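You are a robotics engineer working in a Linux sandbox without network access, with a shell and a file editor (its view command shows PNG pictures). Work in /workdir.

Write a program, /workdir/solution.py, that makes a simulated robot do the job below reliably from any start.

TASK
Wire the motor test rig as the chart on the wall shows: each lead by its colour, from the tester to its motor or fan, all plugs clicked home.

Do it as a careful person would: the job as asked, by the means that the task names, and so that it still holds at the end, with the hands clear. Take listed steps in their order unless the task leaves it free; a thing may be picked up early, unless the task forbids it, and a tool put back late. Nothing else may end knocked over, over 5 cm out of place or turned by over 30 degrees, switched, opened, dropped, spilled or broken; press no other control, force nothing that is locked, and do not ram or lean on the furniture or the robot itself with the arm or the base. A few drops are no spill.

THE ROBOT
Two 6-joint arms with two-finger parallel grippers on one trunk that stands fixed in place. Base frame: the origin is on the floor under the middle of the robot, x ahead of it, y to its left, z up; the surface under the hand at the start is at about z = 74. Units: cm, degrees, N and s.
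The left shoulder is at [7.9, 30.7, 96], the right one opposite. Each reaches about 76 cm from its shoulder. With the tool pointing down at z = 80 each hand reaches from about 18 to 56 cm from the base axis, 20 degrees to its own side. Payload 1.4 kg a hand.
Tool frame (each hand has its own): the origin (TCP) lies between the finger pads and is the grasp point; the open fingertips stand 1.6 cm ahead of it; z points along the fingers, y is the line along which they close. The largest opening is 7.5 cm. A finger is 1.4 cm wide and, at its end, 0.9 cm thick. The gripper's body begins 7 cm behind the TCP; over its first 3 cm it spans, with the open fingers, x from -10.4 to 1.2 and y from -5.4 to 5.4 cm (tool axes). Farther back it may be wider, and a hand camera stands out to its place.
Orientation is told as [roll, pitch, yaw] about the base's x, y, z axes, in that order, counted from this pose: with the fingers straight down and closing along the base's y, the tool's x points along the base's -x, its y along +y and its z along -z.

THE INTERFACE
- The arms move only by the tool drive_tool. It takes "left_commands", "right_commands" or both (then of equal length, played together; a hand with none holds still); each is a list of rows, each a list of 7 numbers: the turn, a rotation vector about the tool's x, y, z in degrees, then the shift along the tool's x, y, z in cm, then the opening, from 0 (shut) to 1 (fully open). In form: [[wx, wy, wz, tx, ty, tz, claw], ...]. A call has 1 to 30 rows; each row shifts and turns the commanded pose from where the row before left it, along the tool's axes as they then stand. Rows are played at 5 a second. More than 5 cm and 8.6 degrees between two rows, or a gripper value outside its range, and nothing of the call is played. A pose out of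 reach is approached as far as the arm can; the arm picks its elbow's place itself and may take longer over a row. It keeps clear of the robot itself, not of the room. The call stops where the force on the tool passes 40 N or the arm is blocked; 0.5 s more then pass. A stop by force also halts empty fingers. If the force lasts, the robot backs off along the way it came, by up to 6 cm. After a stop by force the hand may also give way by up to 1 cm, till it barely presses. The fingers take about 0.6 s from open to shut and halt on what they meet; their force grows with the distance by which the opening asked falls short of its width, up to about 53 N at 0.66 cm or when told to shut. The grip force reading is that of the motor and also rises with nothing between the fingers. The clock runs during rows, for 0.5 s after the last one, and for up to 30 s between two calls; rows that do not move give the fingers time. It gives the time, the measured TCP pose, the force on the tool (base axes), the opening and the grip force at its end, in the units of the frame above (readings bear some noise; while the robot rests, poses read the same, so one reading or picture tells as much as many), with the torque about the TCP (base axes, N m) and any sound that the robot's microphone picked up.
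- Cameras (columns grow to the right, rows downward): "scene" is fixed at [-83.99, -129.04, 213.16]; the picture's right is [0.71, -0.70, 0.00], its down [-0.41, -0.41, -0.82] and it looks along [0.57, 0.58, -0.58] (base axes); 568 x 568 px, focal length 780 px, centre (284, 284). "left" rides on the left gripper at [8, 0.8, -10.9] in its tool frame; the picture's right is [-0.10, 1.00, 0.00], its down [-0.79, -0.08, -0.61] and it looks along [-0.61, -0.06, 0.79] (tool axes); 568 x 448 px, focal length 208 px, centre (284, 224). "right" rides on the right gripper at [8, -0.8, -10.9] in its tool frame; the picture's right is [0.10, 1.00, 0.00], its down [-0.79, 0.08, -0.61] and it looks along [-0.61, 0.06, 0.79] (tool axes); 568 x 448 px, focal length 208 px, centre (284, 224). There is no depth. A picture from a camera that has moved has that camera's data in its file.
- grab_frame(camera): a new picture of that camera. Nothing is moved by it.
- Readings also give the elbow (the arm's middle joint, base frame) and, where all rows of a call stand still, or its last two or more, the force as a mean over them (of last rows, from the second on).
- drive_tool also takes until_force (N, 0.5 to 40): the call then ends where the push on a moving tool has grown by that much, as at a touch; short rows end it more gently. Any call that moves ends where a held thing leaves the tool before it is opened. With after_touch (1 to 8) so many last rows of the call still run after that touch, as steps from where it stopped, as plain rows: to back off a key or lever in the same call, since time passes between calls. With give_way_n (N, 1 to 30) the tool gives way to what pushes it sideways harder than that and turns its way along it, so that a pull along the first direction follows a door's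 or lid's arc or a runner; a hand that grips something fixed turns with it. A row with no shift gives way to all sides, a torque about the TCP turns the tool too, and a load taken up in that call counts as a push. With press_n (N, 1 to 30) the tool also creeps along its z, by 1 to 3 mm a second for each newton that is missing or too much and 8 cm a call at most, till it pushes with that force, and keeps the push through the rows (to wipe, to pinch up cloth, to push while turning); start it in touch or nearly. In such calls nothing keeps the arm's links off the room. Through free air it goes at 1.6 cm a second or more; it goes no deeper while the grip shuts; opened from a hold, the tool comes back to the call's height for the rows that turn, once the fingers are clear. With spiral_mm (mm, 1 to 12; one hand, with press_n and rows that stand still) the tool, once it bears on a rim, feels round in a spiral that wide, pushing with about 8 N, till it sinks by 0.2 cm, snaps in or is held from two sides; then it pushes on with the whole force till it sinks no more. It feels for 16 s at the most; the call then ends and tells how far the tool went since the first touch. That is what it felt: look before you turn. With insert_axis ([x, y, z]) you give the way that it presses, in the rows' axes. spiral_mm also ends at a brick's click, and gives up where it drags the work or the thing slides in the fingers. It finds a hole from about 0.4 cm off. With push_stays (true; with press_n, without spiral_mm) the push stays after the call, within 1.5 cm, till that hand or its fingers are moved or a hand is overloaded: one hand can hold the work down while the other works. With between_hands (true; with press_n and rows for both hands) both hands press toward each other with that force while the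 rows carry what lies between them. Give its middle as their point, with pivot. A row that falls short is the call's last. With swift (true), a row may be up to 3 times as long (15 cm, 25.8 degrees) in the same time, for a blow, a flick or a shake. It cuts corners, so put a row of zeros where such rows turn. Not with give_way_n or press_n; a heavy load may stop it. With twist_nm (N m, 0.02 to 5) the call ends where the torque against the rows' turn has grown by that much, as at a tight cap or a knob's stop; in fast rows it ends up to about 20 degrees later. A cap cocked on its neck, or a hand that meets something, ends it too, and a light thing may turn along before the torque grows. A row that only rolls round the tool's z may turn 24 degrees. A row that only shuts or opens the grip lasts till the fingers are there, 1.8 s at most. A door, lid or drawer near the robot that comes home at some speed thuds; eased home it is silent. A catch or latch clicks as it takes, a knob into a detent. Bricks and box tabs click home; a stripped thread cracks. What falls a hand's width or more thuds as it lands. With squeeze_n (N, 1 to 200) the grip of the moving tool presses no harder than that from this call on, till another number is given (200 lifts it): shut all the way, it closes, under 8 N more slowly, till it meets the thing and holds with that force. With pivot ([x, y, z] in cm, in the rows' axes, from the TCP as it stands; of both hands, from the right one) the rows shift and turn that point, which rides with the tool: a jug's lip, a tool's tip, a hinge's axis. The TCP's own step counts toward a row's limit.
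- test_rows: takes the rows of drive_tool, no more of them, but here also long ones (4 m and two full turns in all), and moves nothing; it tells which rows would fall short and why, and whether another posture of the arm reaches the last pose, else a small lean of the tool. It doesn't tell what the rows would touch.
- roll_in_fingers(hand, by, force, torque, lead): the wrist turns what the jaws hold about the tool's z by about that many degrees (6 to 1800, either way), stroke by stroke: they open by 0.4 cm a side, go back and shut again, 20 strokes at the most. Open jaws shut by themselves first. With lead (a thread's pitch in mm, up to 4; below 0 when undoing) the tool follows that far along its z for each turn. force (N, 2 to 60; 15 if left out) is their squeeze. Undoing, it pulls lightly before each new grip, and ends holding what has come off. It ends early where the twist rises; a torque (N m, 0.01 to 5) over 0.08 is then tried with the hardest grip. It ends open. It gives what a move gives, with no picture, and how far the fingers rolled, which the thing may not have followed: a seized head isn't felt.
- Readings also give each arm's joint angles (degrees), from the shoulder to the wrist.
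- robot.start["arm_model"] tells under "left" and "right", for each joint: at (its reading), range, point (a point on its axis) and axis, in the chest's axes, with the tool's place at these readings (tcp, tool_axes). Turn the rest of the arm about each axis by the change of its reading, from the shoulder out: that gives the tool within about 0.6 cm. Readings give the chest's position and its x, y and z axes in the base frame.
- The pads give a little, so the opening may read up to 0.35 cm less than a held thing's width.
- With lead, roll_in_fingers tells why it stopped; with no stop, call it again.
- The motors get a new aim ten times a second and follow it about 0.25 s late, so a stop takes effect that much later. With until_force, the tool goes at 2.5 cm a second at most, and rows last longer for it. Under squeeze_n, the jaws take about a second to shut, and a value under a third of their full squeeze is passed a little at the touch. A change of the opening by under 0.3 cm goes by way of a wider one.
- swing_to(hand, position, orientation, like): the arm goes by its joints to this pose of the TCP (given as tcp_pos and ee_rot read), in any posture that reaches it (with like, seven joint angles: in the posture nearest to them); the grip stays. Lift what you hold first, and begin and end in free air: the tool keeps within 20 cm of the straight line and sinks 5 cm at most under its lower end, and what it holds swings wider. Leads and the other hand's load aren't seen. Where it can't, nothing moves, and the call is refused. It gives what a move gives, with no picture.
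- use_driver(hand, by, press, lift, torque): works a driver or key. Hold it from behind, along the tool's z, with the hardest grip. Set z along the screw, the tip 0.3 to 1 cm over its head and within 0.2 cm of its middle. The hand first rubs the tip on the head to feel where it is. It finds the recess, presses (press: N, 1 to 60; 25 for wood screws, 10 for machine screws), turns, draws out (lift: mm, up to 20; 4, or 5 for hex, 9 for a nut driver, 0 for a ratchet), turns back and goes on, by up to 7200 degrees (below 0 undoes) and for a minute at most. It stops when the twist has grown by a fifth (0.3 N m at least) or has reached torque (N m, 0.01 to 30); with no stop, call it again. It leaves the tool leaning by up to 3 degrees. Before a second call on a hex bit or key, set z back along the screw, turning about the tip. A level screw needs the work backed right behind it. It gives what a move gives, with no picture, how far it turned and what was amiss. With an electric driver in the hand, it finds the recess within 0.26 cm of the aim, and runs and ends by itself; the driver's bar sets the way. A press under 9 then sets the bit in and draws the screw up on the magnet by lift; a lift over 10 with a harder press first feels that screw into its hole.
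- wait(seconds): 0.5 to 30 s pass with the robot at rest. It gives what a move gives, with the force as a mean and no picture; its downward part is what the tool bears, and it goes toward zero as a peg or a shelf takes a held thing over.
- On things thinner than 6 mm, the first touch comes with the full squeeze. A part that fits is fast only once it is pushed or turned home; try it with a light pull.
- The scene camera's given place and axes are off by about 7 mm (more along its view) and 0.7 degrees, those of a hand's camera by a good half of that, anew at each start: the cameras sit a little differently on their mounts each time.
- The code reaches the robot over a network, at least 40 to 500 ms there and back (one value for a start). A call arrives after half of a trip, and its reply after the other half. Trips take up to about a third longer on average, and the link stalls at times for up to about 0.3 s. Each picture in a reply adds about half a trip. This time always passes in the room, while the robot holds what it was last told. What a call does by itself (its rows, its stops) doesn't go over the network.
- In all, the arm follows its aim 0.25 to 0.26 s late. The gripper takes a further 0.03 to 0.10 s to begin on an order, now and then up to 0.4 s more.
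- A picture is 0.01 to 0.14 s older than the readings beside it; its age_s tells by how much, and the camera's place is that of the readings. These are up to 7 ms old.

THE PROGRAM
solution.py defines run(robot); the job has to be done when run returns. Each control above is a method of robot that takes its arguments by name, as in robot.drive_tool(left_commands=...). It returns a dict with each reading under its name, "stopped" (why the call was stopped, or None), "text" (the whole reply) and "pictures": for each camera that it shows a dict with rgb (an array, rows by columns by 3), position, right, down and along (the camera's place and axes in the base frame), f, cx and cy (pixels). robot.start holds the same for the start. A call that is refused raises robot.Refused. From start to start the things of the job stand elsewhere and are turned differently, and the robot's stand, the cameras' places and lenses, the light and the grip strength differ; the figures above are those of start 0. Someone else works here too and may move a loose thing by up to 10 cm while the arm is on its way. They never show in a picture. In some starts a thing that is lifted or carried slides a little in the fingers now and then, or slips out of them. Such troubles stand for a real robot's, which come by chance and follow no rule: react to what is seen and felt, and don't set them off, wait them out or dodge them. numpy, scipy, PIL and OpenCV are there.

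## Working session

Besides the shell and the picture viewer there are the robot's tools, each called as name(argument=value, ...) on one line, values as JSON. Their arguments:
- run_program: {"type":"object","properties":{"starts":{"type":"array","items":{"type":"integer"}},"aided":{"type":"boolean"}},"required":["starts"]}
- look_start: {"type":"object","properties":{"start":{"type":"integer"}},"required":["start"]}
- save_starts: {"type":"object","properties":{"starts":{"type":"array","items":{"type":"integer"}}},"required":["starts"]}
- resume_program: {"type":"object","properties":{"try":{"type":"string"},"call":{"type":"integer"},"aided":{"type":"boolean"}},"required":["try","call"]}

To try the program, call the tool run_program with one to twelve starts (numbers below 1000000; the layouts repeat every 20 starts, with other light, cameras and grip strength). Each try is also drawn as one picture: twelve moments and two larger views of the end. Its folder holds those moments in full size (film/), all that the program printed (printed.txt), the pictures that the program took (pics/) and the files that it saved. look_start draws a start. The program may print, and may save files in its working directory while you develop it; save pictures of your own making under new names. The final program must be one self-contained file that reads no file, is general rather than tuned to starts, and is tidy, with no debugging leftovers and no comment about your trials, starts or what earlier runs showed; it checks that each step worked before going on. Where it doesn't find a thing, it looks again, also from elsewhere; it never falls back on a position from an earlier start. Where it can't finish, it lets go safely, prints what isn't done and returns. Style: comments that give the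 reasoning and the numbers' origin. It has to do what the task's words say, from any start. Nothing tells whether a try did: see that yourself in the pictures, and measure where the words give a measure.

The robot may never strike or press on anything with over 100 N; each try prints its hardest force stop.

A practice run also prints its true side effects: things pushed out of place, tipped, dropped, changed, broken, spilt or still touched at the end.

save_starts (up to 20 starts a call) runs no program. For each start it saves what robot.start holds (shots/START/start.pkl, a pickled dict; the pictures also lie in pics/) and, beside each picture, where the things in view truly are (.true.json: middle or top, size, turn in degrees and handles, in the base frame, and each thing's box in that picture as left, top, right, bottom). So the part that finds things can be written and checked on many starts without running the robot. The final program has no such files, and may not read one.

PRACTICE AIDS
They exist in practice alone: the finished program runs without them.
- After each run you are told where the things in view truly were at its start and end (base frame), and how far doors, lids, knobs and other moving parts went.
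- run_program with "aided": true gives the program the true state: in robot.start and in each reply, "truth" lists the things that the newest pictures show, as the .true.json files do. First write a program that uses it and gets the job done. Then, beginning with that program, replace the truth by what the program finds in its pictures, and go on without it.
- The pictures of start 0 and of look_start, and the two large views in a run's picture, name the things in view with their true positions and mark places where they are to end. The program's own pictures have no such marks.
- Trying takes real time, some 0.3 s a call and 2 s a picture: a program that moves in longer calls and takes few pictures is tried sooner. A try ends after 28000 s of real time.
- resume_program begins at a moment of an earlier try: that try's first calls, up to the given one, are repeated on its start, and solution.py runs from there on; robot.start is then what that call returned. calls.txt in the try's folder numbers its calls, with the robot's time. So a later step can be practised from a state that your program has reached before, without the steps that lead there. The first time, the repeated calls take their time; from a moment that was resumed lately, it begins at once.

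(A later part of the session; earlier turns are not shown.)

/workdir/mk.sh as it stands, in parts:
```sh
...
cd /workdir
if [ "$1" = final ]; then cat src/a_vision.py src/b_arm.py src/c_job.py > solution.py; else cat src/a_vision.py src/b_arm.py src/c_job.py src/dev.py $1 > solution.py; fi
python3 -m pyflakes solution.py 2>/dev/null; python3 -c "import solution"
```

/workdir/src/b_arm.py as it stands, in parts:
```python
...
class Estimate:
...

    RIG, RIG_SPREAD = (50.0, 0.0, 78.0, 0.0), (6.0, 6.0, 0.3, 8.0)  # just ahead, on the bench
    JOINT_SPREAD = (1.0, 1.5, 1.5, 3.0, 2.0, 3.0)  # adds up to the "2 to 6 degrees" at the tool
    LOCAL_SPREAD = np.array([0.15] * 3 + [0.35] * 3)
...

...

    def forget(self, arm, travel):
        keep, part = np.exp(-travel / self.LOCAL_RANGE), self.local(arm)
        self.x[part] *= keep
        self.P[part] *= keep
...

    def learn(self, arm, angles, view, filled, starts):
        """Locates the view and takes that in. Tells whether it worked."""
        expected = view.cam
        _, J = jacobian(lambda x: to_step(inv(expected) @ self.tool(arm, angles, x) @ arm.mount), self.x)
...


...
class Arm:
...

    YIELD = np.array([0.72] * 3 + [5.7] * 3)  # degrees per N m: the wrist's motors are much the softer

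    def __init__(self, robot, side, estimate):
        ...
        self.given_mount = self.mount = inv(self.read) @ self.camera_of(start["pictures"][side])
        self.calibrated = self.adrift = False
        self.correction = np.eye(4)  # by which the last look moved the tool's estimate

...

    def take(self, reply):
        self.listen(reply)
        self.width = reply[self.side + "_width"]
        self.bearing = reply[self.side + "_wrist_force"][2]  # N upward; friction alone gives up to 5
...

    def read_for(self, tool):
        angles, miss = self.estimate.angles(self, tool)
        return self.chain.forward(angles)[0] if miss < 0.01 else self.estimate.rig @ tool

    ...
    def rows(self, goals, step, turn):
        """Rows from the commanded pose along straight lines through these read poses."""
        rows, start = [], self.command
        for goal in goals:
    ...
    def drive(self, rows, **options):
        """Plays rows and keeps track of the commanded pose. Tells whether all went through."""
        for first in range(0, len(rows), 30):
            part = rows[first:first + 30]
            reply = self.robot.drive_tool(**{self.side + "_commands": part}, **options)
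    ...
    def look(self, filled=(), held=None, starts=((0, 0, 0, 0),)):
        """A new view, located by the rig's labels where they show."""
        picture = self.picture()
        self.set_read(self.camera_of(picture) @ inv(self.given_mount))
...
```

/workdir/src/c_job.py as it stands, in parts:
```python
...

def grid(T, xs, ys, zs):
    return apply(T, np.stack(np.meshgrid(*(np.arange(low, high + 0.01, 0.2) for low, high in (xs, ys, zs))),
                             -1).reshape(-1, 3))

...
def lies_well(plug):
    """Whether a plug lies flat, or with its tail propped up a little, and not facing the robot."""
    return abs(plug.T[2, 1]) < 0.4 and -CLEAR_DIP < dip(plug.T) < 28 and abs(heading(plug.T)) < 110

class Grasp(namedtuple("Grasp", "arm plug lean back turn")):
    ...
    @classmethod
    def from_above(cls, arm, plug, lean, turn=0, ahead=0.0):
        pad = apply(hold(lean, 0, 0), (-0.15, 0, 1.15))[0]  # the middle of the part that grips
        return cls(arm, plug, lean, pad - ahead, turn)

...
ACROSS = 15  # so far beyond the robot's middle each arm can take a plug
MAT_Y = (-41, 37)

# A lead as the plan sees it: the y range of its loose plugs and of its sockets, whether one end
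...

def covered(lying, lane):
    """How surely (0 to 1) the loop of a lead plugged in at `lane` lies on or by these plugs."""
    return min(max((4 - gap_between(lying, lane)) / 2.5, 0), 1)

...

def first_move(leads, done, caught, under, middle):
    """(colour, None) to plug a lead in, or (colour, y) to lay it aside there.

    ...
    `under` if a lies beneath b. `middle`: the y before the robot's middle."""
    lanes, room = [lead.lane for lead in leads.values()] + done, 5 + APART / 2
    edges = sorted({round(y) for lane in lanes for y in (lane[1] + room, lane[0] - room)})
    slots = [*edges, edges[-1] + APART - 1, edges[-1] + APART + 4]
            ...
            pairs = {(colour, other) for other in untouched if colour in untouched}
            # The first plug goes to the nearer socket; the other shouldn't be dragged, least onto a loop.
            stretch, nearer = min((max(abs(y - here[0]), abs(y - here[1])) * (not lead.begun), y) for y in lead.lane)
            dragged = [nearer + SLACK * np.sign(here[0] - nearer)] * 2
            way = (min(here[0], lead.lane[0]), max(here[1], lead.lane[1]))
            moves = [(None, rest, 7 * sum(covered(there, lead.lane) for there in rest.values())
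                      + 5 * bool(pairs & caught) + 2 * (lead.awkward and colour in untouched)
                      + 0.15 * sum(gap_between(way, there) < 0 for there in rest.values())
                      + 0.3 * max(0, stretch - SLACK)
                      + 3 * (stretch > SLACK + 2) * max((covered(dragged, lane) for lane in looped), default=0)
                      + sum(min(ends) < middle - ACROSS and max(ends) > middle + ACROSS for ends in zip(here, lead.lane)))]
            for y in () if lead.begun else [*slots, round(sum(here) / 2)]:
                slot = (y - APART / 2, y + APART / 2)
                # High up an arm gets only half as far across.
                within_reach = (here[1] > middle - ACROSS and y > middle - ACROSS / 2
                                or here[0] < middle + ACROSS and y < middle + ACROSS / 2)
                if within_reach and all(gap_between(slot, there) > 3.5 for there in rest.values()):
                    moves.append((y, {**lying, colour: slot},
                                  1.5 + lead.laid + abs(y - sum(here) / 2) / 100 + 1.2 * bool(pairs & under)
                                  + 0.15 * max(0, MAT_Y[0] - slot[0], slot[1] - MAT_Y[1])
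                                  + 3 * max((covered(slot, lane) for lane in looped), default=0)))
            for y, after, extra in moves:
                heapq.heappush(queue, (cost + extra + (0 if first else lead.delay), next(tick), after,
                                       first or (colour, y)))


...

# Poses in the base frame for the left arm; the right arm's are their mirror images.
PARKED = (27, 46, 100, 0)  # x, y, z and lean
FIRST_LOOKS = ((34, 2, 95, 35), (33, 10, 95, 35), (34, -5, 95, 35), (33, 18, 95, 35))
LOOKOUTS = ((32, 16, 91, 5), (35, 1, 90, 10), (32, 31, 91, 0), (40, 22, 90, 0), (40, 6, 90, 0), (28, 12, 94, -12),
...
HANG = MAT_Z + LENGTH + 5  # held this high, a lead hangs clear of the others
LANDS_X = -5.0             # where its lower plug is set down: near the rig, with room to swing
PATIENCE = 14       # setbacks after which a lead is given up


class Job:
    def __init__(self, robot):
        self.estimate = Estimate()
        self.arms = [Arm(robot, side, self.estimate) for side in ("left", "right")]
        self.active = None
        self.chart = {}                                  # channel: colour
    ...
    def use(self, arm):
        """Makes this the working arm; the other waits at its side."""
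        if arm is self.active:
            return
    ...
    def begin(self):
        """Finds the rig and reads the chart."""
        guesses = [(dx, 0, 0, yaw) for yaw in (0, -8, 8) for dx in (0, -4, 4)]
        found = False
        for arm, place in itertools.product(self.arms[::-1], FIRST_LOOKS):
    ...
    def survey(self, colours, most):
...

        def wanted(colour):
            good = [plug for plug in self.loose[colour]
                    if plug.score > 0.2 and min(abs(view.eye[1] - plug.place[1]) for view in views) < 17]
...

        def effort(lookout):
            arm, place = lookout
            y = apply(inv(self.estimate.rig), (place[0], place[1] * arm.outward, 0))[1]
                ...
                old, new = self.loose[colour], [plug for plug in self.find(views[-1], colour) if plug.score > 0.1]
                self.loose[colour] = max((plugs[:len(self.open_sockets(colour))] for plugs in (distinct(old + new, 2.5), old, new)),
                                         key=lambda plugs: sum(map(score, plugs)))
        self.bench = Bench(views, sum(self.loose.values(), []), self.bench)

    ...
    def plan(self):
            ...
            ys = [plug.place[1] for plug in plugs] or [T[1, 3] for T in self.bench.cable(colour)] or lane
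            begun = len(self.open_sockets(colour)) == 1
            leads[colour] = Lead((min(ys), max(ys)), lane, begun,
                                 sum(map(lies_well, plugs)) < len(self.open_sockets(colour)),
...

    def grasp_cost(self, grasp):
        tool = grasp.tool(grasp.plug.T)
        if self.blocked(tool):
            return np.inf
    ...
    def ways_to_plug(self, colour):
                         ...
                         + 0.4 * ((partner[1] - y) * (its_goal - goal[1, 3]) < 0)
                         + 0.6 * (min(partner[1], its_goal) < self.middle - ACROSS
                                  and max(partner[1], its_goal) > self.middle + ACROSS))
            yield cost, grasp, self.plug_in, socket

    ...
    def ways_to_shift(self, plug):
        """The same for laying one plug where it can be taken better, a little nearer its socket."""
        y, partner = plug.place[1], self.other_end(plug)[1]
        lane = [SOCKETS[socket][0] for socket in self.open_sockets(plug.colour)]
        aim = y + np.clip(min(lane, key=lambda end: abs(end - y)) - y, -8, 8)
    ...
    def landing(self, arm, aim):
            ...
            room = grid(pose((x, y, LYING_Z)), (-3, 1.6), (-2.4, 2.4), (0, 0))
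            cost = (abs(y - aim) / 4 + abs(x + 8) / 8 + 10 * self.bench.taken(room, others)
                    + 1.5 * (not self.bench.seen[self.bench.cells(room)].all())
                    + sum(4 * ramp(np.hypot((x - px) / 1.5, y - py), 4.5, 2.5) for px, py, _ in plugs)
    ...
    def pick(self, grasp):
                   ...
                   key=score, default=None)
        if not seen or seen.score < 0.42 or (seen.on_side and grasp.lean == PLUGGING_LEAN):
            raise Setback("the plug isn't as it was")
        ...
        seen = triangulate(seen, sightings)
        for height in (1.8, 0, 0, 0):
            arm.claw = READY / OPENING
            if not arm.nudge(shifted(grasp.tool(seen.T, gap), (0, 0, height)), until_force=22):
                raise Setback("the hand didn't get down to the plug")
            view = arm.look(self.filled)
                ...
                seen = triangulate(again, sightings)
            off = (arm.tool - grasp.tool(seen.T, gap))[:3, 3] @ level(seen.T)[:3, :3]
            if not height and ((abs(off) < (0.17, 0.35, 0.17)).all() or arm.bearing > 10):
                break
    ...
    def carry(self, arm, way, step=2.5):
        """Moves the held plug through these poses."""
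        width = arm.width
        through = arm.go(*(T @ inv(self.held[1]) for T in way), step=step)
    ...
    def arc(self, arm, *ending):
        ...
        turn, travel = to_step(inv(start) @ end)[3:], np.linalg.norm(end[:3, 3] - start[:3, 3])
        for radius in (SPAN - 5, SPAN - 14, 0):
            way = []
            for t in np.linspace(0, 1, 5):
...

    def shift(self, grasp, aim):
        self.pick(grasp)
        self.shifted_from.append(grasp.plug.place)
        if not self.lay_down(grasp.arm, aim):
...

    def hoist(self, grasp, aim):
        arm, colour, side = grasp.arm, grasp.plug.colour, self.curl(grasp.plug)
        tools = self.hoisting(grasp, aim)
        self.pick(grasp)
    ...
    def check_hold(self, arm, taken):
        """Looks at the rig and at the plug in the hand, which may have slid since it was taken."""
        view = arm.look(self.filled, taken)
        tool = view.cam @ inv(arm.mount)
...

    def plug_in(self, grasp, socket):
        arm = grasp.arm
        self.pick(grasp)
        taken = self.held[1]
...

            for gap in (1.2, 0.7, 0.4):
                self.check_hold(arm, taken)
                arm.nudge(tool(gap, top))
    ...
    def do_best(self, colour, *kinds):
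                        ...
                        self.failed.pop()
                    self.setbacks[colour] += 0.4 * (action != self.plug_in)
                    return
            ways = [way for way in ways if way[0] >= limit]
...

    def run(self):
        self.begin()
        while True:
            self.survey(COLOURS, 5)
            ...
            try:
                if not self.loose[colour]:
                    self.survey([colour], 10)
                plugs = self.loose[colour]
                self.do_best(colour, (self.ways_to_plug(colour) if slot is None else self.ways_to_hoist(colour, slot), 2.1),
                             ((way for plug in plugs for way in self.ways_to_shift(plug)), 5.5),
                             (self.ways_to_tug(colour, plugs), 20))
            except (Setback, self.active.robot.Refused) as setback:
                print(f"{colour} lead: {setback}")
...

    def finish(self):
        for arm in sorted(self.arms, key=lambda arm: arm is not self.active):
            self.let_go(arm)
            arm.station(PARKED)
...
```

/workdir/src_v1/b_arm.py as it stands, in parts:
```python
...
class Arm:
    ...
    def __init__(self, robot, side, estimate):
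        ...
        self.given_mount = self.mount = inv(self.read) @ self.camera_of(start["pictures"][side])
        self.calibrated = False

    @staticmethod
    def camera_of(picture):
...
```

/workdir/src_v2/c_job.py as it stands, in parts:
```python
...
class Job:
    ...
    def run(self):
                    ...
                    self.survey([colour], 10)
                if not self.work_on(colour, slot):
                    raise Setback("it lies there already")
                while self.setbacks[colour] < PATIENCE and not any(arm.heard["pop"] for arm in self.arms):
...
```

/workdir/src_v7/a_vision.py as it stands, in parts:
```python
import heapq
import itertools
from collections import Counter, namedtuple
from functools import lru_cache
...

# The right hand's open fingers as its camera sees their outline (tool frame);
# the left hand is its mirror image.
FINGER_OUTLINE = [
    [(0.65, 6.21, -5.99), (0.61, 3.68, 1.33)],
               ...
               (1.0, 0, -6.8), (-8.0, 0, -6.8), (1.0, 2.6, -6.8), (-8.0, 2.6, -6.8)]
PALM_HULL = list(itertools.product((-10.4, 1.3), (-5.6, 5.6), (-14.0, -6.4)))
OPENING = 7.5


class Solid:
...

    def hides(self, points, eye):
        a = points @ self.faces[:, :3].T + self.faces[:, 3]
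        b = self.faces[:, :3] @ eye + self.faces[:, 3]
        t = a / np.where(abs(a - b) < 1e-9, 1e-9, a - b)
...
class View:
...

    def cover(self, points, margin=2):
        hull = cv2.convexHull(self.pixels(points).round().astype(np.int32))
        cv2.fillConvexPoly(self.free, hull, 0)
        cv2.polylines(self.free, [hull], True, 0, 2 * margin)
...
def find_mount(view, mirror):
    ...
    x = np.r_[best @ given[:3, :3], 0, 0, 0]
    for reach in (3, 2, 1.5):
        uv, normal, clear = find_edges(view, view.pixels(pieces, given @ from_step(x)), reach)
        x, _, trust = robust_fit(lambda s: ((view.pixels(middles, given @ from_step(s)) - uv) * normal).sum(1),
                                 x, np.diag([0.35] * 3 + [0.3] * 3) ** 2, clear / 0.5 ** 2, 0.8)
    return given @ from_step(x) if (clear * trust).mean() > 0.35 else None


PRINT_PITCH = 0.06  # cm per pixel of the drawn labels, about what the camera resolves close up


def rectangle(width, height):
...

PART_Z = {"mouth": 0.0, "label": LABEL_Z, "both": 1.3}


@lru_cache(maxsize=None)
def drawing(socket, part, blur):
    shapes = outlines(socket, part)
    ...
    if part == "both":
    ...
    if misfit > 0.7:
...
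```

```bash
cd /workdir; cat > ed2.py <<'EOF'
from sub import sub
sub('src/a_vision.py', [
('''import heapq
import itertools
''','''"""Wires the motor test rig as the chart on the wall shows.

The arms' readings are off by degrees while a socket forgives 2 mm, so the hand cameras steer:

1. Each camera's mount is found from the outline of its own fingers, and its place from the
   labels and sockets on the rig. A filter turns every look into the rig's place and the
   joints' errors.
2. The chart on the wall gives each channel's colour.
3. The mat is looked over before every move. A search orders the leads so that no plugged lead
   comes to lie over a loose plug; a lead that is in the way is laid aside first.
4. A plug is taken at its rear, measured in the fingers, offered to its socket and pushed till
   its latch is heard. Whatever fails is laid down and tried again from a new look.
5. All sockets are looked at in the end, and whenever a latch is heard to open.

Sizes of the rig, the leads and the fingers are measured off close pictures of those parts;
the other figures about the robot come from its description. Where things are is always seen.
"""

import heapq
import itertools
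'''),
('''# The right hand's open fingers as its camera sees their outline (tool frame);
# the left hand is its mirror image.
''','''# The right hand's open fingers, traced along the outline that its camera sees (tool frame);
# the left hand is its mirror image.
'''),
('''PALM_HULL = list(itertools.product((-10.4, 1.3), (-5.6, 5.6), (-14.0, -6.4)))
OPENING = 7.5
''','''PALM_HULL = list(itertools.product((-10.4, 1.3), (-5.6, 5.6), (-14.0, -6.4)))
OPENING = 7.5  # at a gripper value of 1
'''),
('''    def hides(self, points, eye):
        a =''','''    def hides(self, points, eye):
        """For each point, whether the line from it to the eye passes through this body."""
        a ='''),
('''    def cover(self, points, margin=2):
        hull''','''    def cover(self, points, margin=2):
        """Marks what a body with these corners hides."""
        hull'''),
('''    for reach in (3, 2, 1.5):
        uv, normal, clear = find_edges(view, view.pixels(pieces, given @ from_step(x)), reach)
''','''    for reach in (3, 2, 1.5):  # pixels, fewer as the fit closes in
        uv, normal, clear = find_edges(view, view.pixels(pieces, given @ from_step(x)), reach)
'''),
('''    return given @ from_step(x) if (clear * trust).mean() > 0.35 else None
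''','''    # With the dark fingers before something dark, less than a third of their outline shows.
    return given @ from_step(x) if (clear * trust).mean() > 0.35 else None
'''),
('''PRINT_PITCH = 0.06  # cm per pixel of the drawn labels, about what the camera resolves close up
''','''PRINT_PITCH = 0.06  # cm per pixel of the drawn labels, about what the camera resolves close up
PART_Z = {"mouth": 0.0, "label": LABEL_Z, "both": 1.3}  # the middle of each part of the print
'''),
('''PART_Z = {"mouth": 0.0, "label": LABEL_Z, "both": 1.3}


@lru_cache(maxsize=None)
def drawing(socket, part, blur):
''','''@lru_cache(maxsize=None)
def drawing(socket, part, blur):
    """That print as a picture with a little margin, blurred by `blur` cm; drawn six times finer first."""
'''),
('''    agreeing = int((trust > 0.4).sum()) if len(marks) >= 2 else 0
''','''    # Three marks fix a camera's pose; with many against them, they are more likely chance.
    agreeing = int((trust > 0.4).sum()) if len(marks) >= 2 else 0
'''),
('''    if misfit > 0.7:
        return''','''    if misfit > 0.7:  # too poor to be worth fitting its edges
        return'''),
('''    for rank, (plug, uv) in enumerate(sorted(found, key=lambda pair: -pair[0].score)):
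''','''    for rank, (plug, uv) in enumerate(sorted(found, key=lambda pair: -pair[0].score)):
        # A near plug that matches only so-so may be propped up; that has to fit clearly better.
'''),
('''    if not 2 < spacing * step < 7 or''','''    # The rows of a chart that is read from the bench stand a few centimetres apart, and evenly.
    if not 2 < spacing * step < 7 or'''),
('''        if 0.35 < share < 0.55:
            return None
''','''        if 0.35 < share < 0.55:  # neither bare paper nor a caption like the others
            return None
'''),
])
sub('src/b_arm.py', [
('''    RIG, RIG_SPREAD = (50.0, 0.0, 78.0, 0.0), (6.0, 6.0, 0.3, 8.0)  # just ahead, on the bench
''','''    # Where the search for the rig begins: within reach ahead, the sockets 4 cm over the bench.
    RIG, RIG_SPREAD = (50.0, 0.0, 78.0, 0.0), (6.0, 6.0, 0.3, 8.0)
'''),
('''    def forget(self, arm, travel):
''','''    def forget(self, arm, travel):
        """Lets the remainder at the tool fade with the way that the arm has gone."""
'''),
('''        """Locates the view and takes that in. Tells whether it worked."""
''','''        """Locates the view, from each of the guesses `starts` for the rig's error, and takes the
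        best in. The greater the doubt, the more marks have to agree. Tells whether it worked."""
'''),
('''    YIELD = np.array([0.72] * 3 + [5.7] * 3)  # degrees per N m: the wrist's motors are much the softer
''','''    # Degrees per N m by which the joints trail their command; the wrist's motors are much the softer.
    YIELD = np.array([0.72] * 3 + [5.7] * 3)
'''),
('''        self.calibrated = self.adrift = False
''','''        self.calibrated = False
        self.adrift = False          # whether a stop has made the commanded pose uncertain
'''),
('''    def take(self, reply):
''','''    def take(self, reply):
        """Notes a reply's readings."""
'''),
('''    def read_for(self, tool):
''','''    def read_for(self, tool):
        """What the arm reads when the tool truly has this pose."""
'''),
('''        """Rows from the commanded pose along straight lines through these read poses."""
''','''        """Rows of at most `step` cm and `turn` degrees, from the commanded pose along straight
        lines through these read poses."""
'''),
('''        for first in range(0, len(rows), 30):
''','''        for first in range(0, len(rows), 30):  # the most that a call takes
'''),
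('''        """A new view, located by the rig's labels where they show."""
''','''        """A new view, located by the rig's labels where they show. `filled`: the sockets whose
        mouths plugs hide; `held`: the pose of a plug in the hand."""
'''),
])
sub('src/c_job.py', [
('''def grid(T, xs, ys, zs):
''','''def grid(T, xs, ys, zs):
    """Points 2 mm apart, half a cable's thickness, in a box about the pose T."""
'''),
('''    """Whether a plug lies flat, or with its tail propped up a little, and not facing the robot."""
''','''    """Whether a plug lies flat, or with its tail propped up no more than the hand can follow,
    and not facing the robot, where the wrist can't get behind it."""
'''),
('''    def from_above(cls, arm, plug, lean, turn=0, ahead=0.0):
''','''    def from_above(cls, arm, plug, lean, turn=0, ahead=0.0):
        """For moving a plug about: with the pads at the body's middle, or `ahead` of it."""
'''),
('''def covered(lying, lane):
    """How surely (0 to 1) the loop of a lead plugged in at `lane` lies on or by these plugs."""
''','''def changes_hands(start, end, middle):
    """Whether no one arm reaches both of these y."""
    return min(start, end) < middle - ACROSS and max(start, end) > middle + ACROSS


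def covered(lying, lane):
    """How surely (0 to 1) the loop of a lead plugged in at `lane` lies on or by these plugs;
    it bulges out by 1.5 to 4 cm beyond its sockets."""
'''),
('''def first_move(leads, done, caught, under, middle):
''','''def plugging_cost(lead, here, others, looped, middle):
    """The trouble in plugging in a lead that lies at `here`, with loose plugs at `others` and
    finished leads at the lanes `looped`."""
    # The first plug goes to the nearer socket; the other shouldn't be dragged, least onto a loop.
    stretch, nearer = min((max(abs(y - here[0]), abs(y - here[1])) * (not lead.begun), y) for y in lead.lane)
    dragged = [nearer + SLACK * np.sign(here[0] - nearer)] * 2
    way = (min(here[0], lead.lane[0]), max(here[1], lead.lane[1]))
    return (7 * sum(covered(there, lead.lane) for there in others)         # plugs that its loop buries
            + 0.15 * sum(gap_between(way, there) < 0 for there in others)  # leads that it passes over
            + 0.3 * max(0, stretch - SLACK)
            + 3 * (stretch > SLACK + 2) * max((covered(dragged, lane) for lane in looped), default=0)
            + sum(changes_hands(start, end, middle) for start, end in zip(here, lead.lane)))


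def laying_cost(lead, here, y, others, looped, middle):
    """The same for laying it aside round `y`; infinite where there is no room or no arm gets there."""
    slot = (y - APART / 2, y + APART / 2)
    # High up an arm gets only half as far across.
    within_reach = (here[1] > middle - ACROSS and y > middle - ACROSS / 2
                    or here[0] < middle + ACROSS and y < middle + ACROSS / 2)
    if lead.begun or not within_reach or any(gap_between(slot, there) <= 3.5 for there in others):
        return np.inf
    return (1.5 + lead.laid + abs(y - sum(here) / 2) / 100
            + 0.15 * max(0, MAT_Y[0] - slot[0], slot[1] - MAT_Y[1])  # beyond the mat
            + 3 * max((covered(slot, lane) for lane in looped), default=0))


def first_move(leads, done, caught, under, middle):
'''),
('''            # The first plug goes to the nearer socket; the other shouldn't be dragged, least onto a loop.
            stretch, nearer = min((max(abs(y - here[0]), abs(y - here[1])) * (not lead.begun), y) for y in lead.lane)
            dragged = [nearer + SLACK * np.sign(here[0] - nearer)] * 2
            way = (min(here[0], lead.lane[0]), max(here[1], lead.lane[1]))
            moves = [(None, rest, 7 * sum(covered(there, lead.lane) for there in rest.values())
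                      + 5 * bool(pairs & caught) + 2 * (lead.awkward and colour in untouched)
                      + 0.15 * sum(gap_between(way, there) < 0 for there in rest.values())
                      + 0.3 * max(0, stretch - SLACK)
                      + 3 * (stretch > SLACK + 2) * max((covered(dragged, lane) for lane in looped), default=0)
                      + sum(min(ends) < middle - ACROSS and max(ends) > middle + ACROSS for ends in zip(here, lead.lane)))]
            for y in () if lead.begun else [*slots, round(sum(here) / 2)]:
                slot = (y - APART / 2, y + APART / 2)
                # High up an arm gets only half as far across.
                within_reach = (here[1] > middle - ACROSS and y > middle - ACROSS / 2
                                or here[0] < middle + ACROSS and y < middle + ACROSS / 2)
                if within_reach and all(gap_between(slot, there) > 3.5 for there in rest.values()):
                    moves.append((y, {**lying, colour: slot},
                                  1.5 + lead.laid + abs(y - sum(here) / 2) / 100 + 1.2 * bool(pairs & under)
                                  + 0.15 * max(0, MAT_Y[0] - slot[0], slot[1] - MAT_Y[1])
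                                  + 3 * max((covered(slot, lane) for lane in looped), default=0)))
            for y, after, extra in moves:
                heapq.heappush(queue, (cost + extra + (0 if first else lead.delay), next(tick), after,
                                       first or (colour, y)))
''','''            moves = [(None, rest, plugging_cost(lead, here, rest.values(), looped, middle)
                      + 5 * bool(pairs & caught) + 2 * (lead.awkward and colour in untouched))]
            moves += [(y, {**lying, colour: (y - APART / 2, y + APART / 2)},
                       laying_cost(lead, here, y, rest.values(), looped, middle) + 1.2 * bool(pairs & under))
                      for y in [*slots, round(sum(here) / 2)]]
            for y, after, extra in moves:
                if extra < np.inf:
                    heapq.heappush(queue, (cost + extra + (0 if first else lead.delay), next(tick), after,
                                           first or (colour, y)))
'''),
('''    lanes, room = [lead.lane for lead in leads.values()] + done, 5 + APART / 2
''','''    # A lead may be laid just clear of any lane, or farther out to the left, where the mat is free.
    lanes, room = [lead.lane for lead in leads.values()] + done, 5 + APART / 2
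'''),
('''MAT_Y = (-41, 37)
''','''MAT_Y = (-41, 37)  # the mat's ends
'''),
('''# Poses in the base frame for the left arm; the right arm's are their mirror images.
PARKED = (27, 46, 100, 0)  # x, y, z and lean
''','''# Poses (x, y, z, lean) in the base frame for the left arm; the right arm's are their mirror images.
# Leaning 35 degrees, the camera has both the rig and the wall in view; about upright and 20 to
# 25 cm over the mat, it sees a plug some 20 pixels long and the labels at the picture's edge.
PARKED = (27, 46, 100, 0)
'''),
('''LANDS_X = -5.0             # where its lower plug is set down: near the rig, with room to swing
PATIENCE = 14       # setbacks after which a lead is given up


class Job:
    def __init__''','''LANDS_X = -5.0             # where its lower plug is set down: near the rig, with room to swing
PATIENCE = 14              # setbacks after which a lead is given up, enough to try every kind of grasp


class Job:
    """What is known of the rig and the leads, and the steps of the work. Costs of ways are in
    the plan's unit: about 1 for taking a plug once more."""

    def __init__'''),
('''        """Makes this the working arm; the other waits at its side."""
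''','''        """Makes this the working arm; the other waits at its side. On its first use the camera's
        mount is measured, with the fingers before another background if need be."""
'''),
('''        guesses = [(dx, 0, 0, yaw) for yaw in (0, -8, 8) for dx in (0, -4, 4)]
''','''        # The labels' match forgives some 2 cm and 4 degrees, so the guesses lie twice that apart.
        guesses = [(dx, 0, 0, yaw) for yaw in (0, -8, 8) for dx in (0, -4, 4)]
'''),
('''        def wanted(colour):
''','''        def wanted(colour):  # from over 17 cm aside, a plug is too small to tell how it lies
'''),
('''        def effort(lookout):
''','''        def effort(lookout):  # best near where the wanted plugs were, and away from the views so far
'''),
('''                self.loose[colour] = max((plugs[:len(self.open_sockets(colour))] for plugs in (distinct(old + new, 2.5), old, new)),
                                         key=lambda plugs: sum(map(score, plugs)))
''','''                choices = (plugs[:len(self.open_sockets(colour))] for plugs in (distinct(old + new, 2.5), old, new))
                self.loose[colour] = max(choices, key=lambda plugs: sum(map(score, plugs)))
'''),
('''            begun = len(self.open_sockets(colour)) == 1
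''','''            # A lead that is begun comes first, unless it has failed often.
            begun = len(self.open_sockets(colour)) == 1
'''),
('''    def grasp_cost(self, grasp):
''','''    def grasp_cost(self, grasp):
        """Grows with the arm's effort, with what is in the way, and with failures at that spot."""
'''),
('''                         + 0.6 * (min(partner[1], its_goal) < self.middle - ACROSS
                                  and max(partner[1], its_goal) > self.middle + ACROSS))
''','''                         + 0.6 * changes_hands(partner[1], its_goal, self.middle))
'''),
('''        """The same for laying one plug where it can be taken better, a little nearer its socket."""
''','''        """The same for laying one plug where it can be taken better, a little nearer its socket
        but not past the lead's other end."""
'''),
('''            cost = (abs(y - aim) / 4 + abs(x + 8) / 8 + 10 * self.bench.taken(room, others)
''','''            # Best is a spot that was seen to be free, 8 cm before the rig, apart from other plugs,
            # within the lead's span, on this side of its other end, and not under a plugged lead.
            cost = (abs(y - aim) / 4 + abs(x + 8) / 8 + 10 * self.bench.taken(room, others)
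'''),
('''        if not seen or seen.score < 0.42 or''','''        # From so near, about half of a plug's edges show if it lies as thought.
        if not seen or seen.score < 0.42 or'''),
('''        for height in (1.8, 0, 0, 0):
''','''        for height in (1.8, 0, 0, 0):  # the fingertips just over the plug, then round it till they are there
'''),
('''            if not arm.nudge(shifted(grasp.tool(seen.T, gap), (0, 0, height)), until_force=22):
''','''            # 22 N is well beyond the 15 N that the joints' friction may show.
            if not arm.nudge(shifted(grasp.tool(seen.T, gap), (0, 0, height)), until_force=22):
'''),
('''            off = (arm.tool - grasp.tool(seen.T, gap))[:3, 3] @ level(seen.T)[:3, :3]
''','''            # Ahead and in height the grasp may use up half of the finger's 0.4 cm; sideways the pads centre it.
            off = (arm.tool - grasp.tool(seen.T, gap))[:3, 3] @ level(seen.T)[:3, :3]
'''),
('''        """Moves the held plug through these poses."""
''','''        """Moves the held plug through these poses. If it slips out, the fingers close further."""
'''),
('''        for radius in (SPAN - 5, SPAN - 14, 0):
''','''        for radius in (SPAN - 5, SPAN - 14, 0):  # as high as the arm can
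'''),
('''    def shift(self, grasp, aim):
''','''    def shift(self, grasp, aim):
        """Lays one plug anew."""
'''),
('''    def hoist(self, grasp, aim):
''','''    def hoist(self, grasp, aim):
        """Lays a whole lead anew: first the hanging plug, then the held one beside where that came to lie."""
'''),
('''        """Looks at the rig and at the plug in the hand, which may have slid since it was taken."""
''','''        """Looks at the rig and at the plug in the hand, which may have slid since it was taken:
        mostly up or down, as the pads fix it sideways."""
'''),
('''    def plug_in(self, grasp, socket):
''','''    def plug_in(self, grasp, socket):
        """Takes a plug to its socket and clicks it home."""
'''),
('''            for gap in (1.2, 0.7, 0.4):
''','''            for gap in (1.2, 0.7, 0.4):  # each look and step takes out most of what the last one missed
'''),
('''                    self.setbacks[colour] += 0.4 * (action != self.plug_in)
''','''                    self.setbacks[colour] += 0.4 * (action != self.plug_in)  # so that moving about ends
'''),
('''    def run(self):
        self.begin()
''','''    # ---- the whole

    def work_on(self, colour, slot):
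        """One handling of a lead: straight to its socket (or to `slot`) where that is easy, else
        a step that makes it so."""
        if not self.loose[colour]:
            self.survey([colour], 10)
        plugs = self.loose[colour]
        direct = self.ways_to_plug(colour) if slot is None else self.ways_to_hoist(colour, slot)
        shifts = (way for plug in plugs for way in self.ways_to_shift(plug))
        self.do_best(colour, (direct, 2.1), (shifts, 5.5), (self.ways_to_tug(colour, plugs), 20))

    def run(self):
        self.begin()
'''),
('''                if not self.loose[colour]:
                    self.survey([colour], 10)
                plugs = self.loose[colour]
                self.do_best(colour, (self.ways_to_plug(colour) if slot is None else self.ways_to_hoist(colour, slot), 2.1),
                             ((way for plug in plugs for way in self.ways_to_shift(plug)), 5.5),
                             (self.ways_to_tug(colour, plugs), 20))
''','''                self.work_on(colour, slot)
'''),
('''    def finish(self):
''','''    def finish(self):
        """Leaves both hands empty and clear of the work."""
'''),
])
EOF
python3 ed2.py; ./mk.sh; awk 'length>120 {print FILENAME": "FNR": "length}' src/[abc]_*.py
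cat > eq.py <<'EOF'
import random,time
def load(d):
    g={}
    exec(open(d+'/a_vision.py').read()+open(d+'/b_arm.py').read()+open(d+'/c_job.py').read(),g); return g
A,B=load('src_v7'),load('src')
ch=dict(zip(A['CHANNELS'],A['COLOURS'])); bad=0; ta=tb=0
for k in range(40):
    random.seed(k); cols=list(A['COLOURS']); random.shuffle(cols); y=random.uniform(-35,-25); leads={}; done=[]
    for c in cols:
        lane=sorted(A['SOCKETS'][s][0] for s in A['SOCKETS'] if ch[s[1]]==c)
        if random.random()<.25: done.append(lane)
        else: leads[c]=A['Lead']((y,y+5.2),lane,random.random()<.1,random.random()<.1,0,4)
        y+=random.uniform(9,16)
    caught={tuple(random.sample(cols,2)) for _ in range(2)}
    t=time.time(); a=A['first_move'](leads,done,caught,set(list(caught)[:1]),0.5); ta+=time.time()-t
    t=time.time(); b=B['first_move'](leads,done,caught,set(list(caught)[:1]),0.5); tb+=time.time()-t
    if a!=b: bad+=1; print(k,a,b)
print(bad,ta,tb)
EOF
python3 eq.py
```

```text
0 1.8678083419799805 2.2498748302459717
```

```bash
cd /workdir; cat > ed3.py <<'EOF'
from sub import sub
sub('src/a_vision.py', [
('''    # With the dark fingers before something dark, less than a third of their outline shows.
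''','''    # Before something dark, too little of the dark fingers' outline shows for a fit.
''')])
sub('src/c_job.py', [
('''        # The labels' match forgives some 2 cm and 4 degrees, so the guesses lie twice that apart.
''','''        # The labels only match from a guess that is right to a few cm and degrees, so several are tried.
'''),
('''# Leaning 35 degrees, the camera has both the rig and the wall in view; about upright and 20 to
# 25 cm over the mat, it sees a plug some 20 pixels long and the labels at the picture's edge.
''','''# With the hand leaning 35 degrees, the camera has both the rig and the wall in view; with it about
# upright, it sees the plugs from 28 cm, some 15 pixels long, and still the labels behind them.
'''),
])
EOF
python3 ed3.py; ./mk.sh
```

```text
(no output)
```

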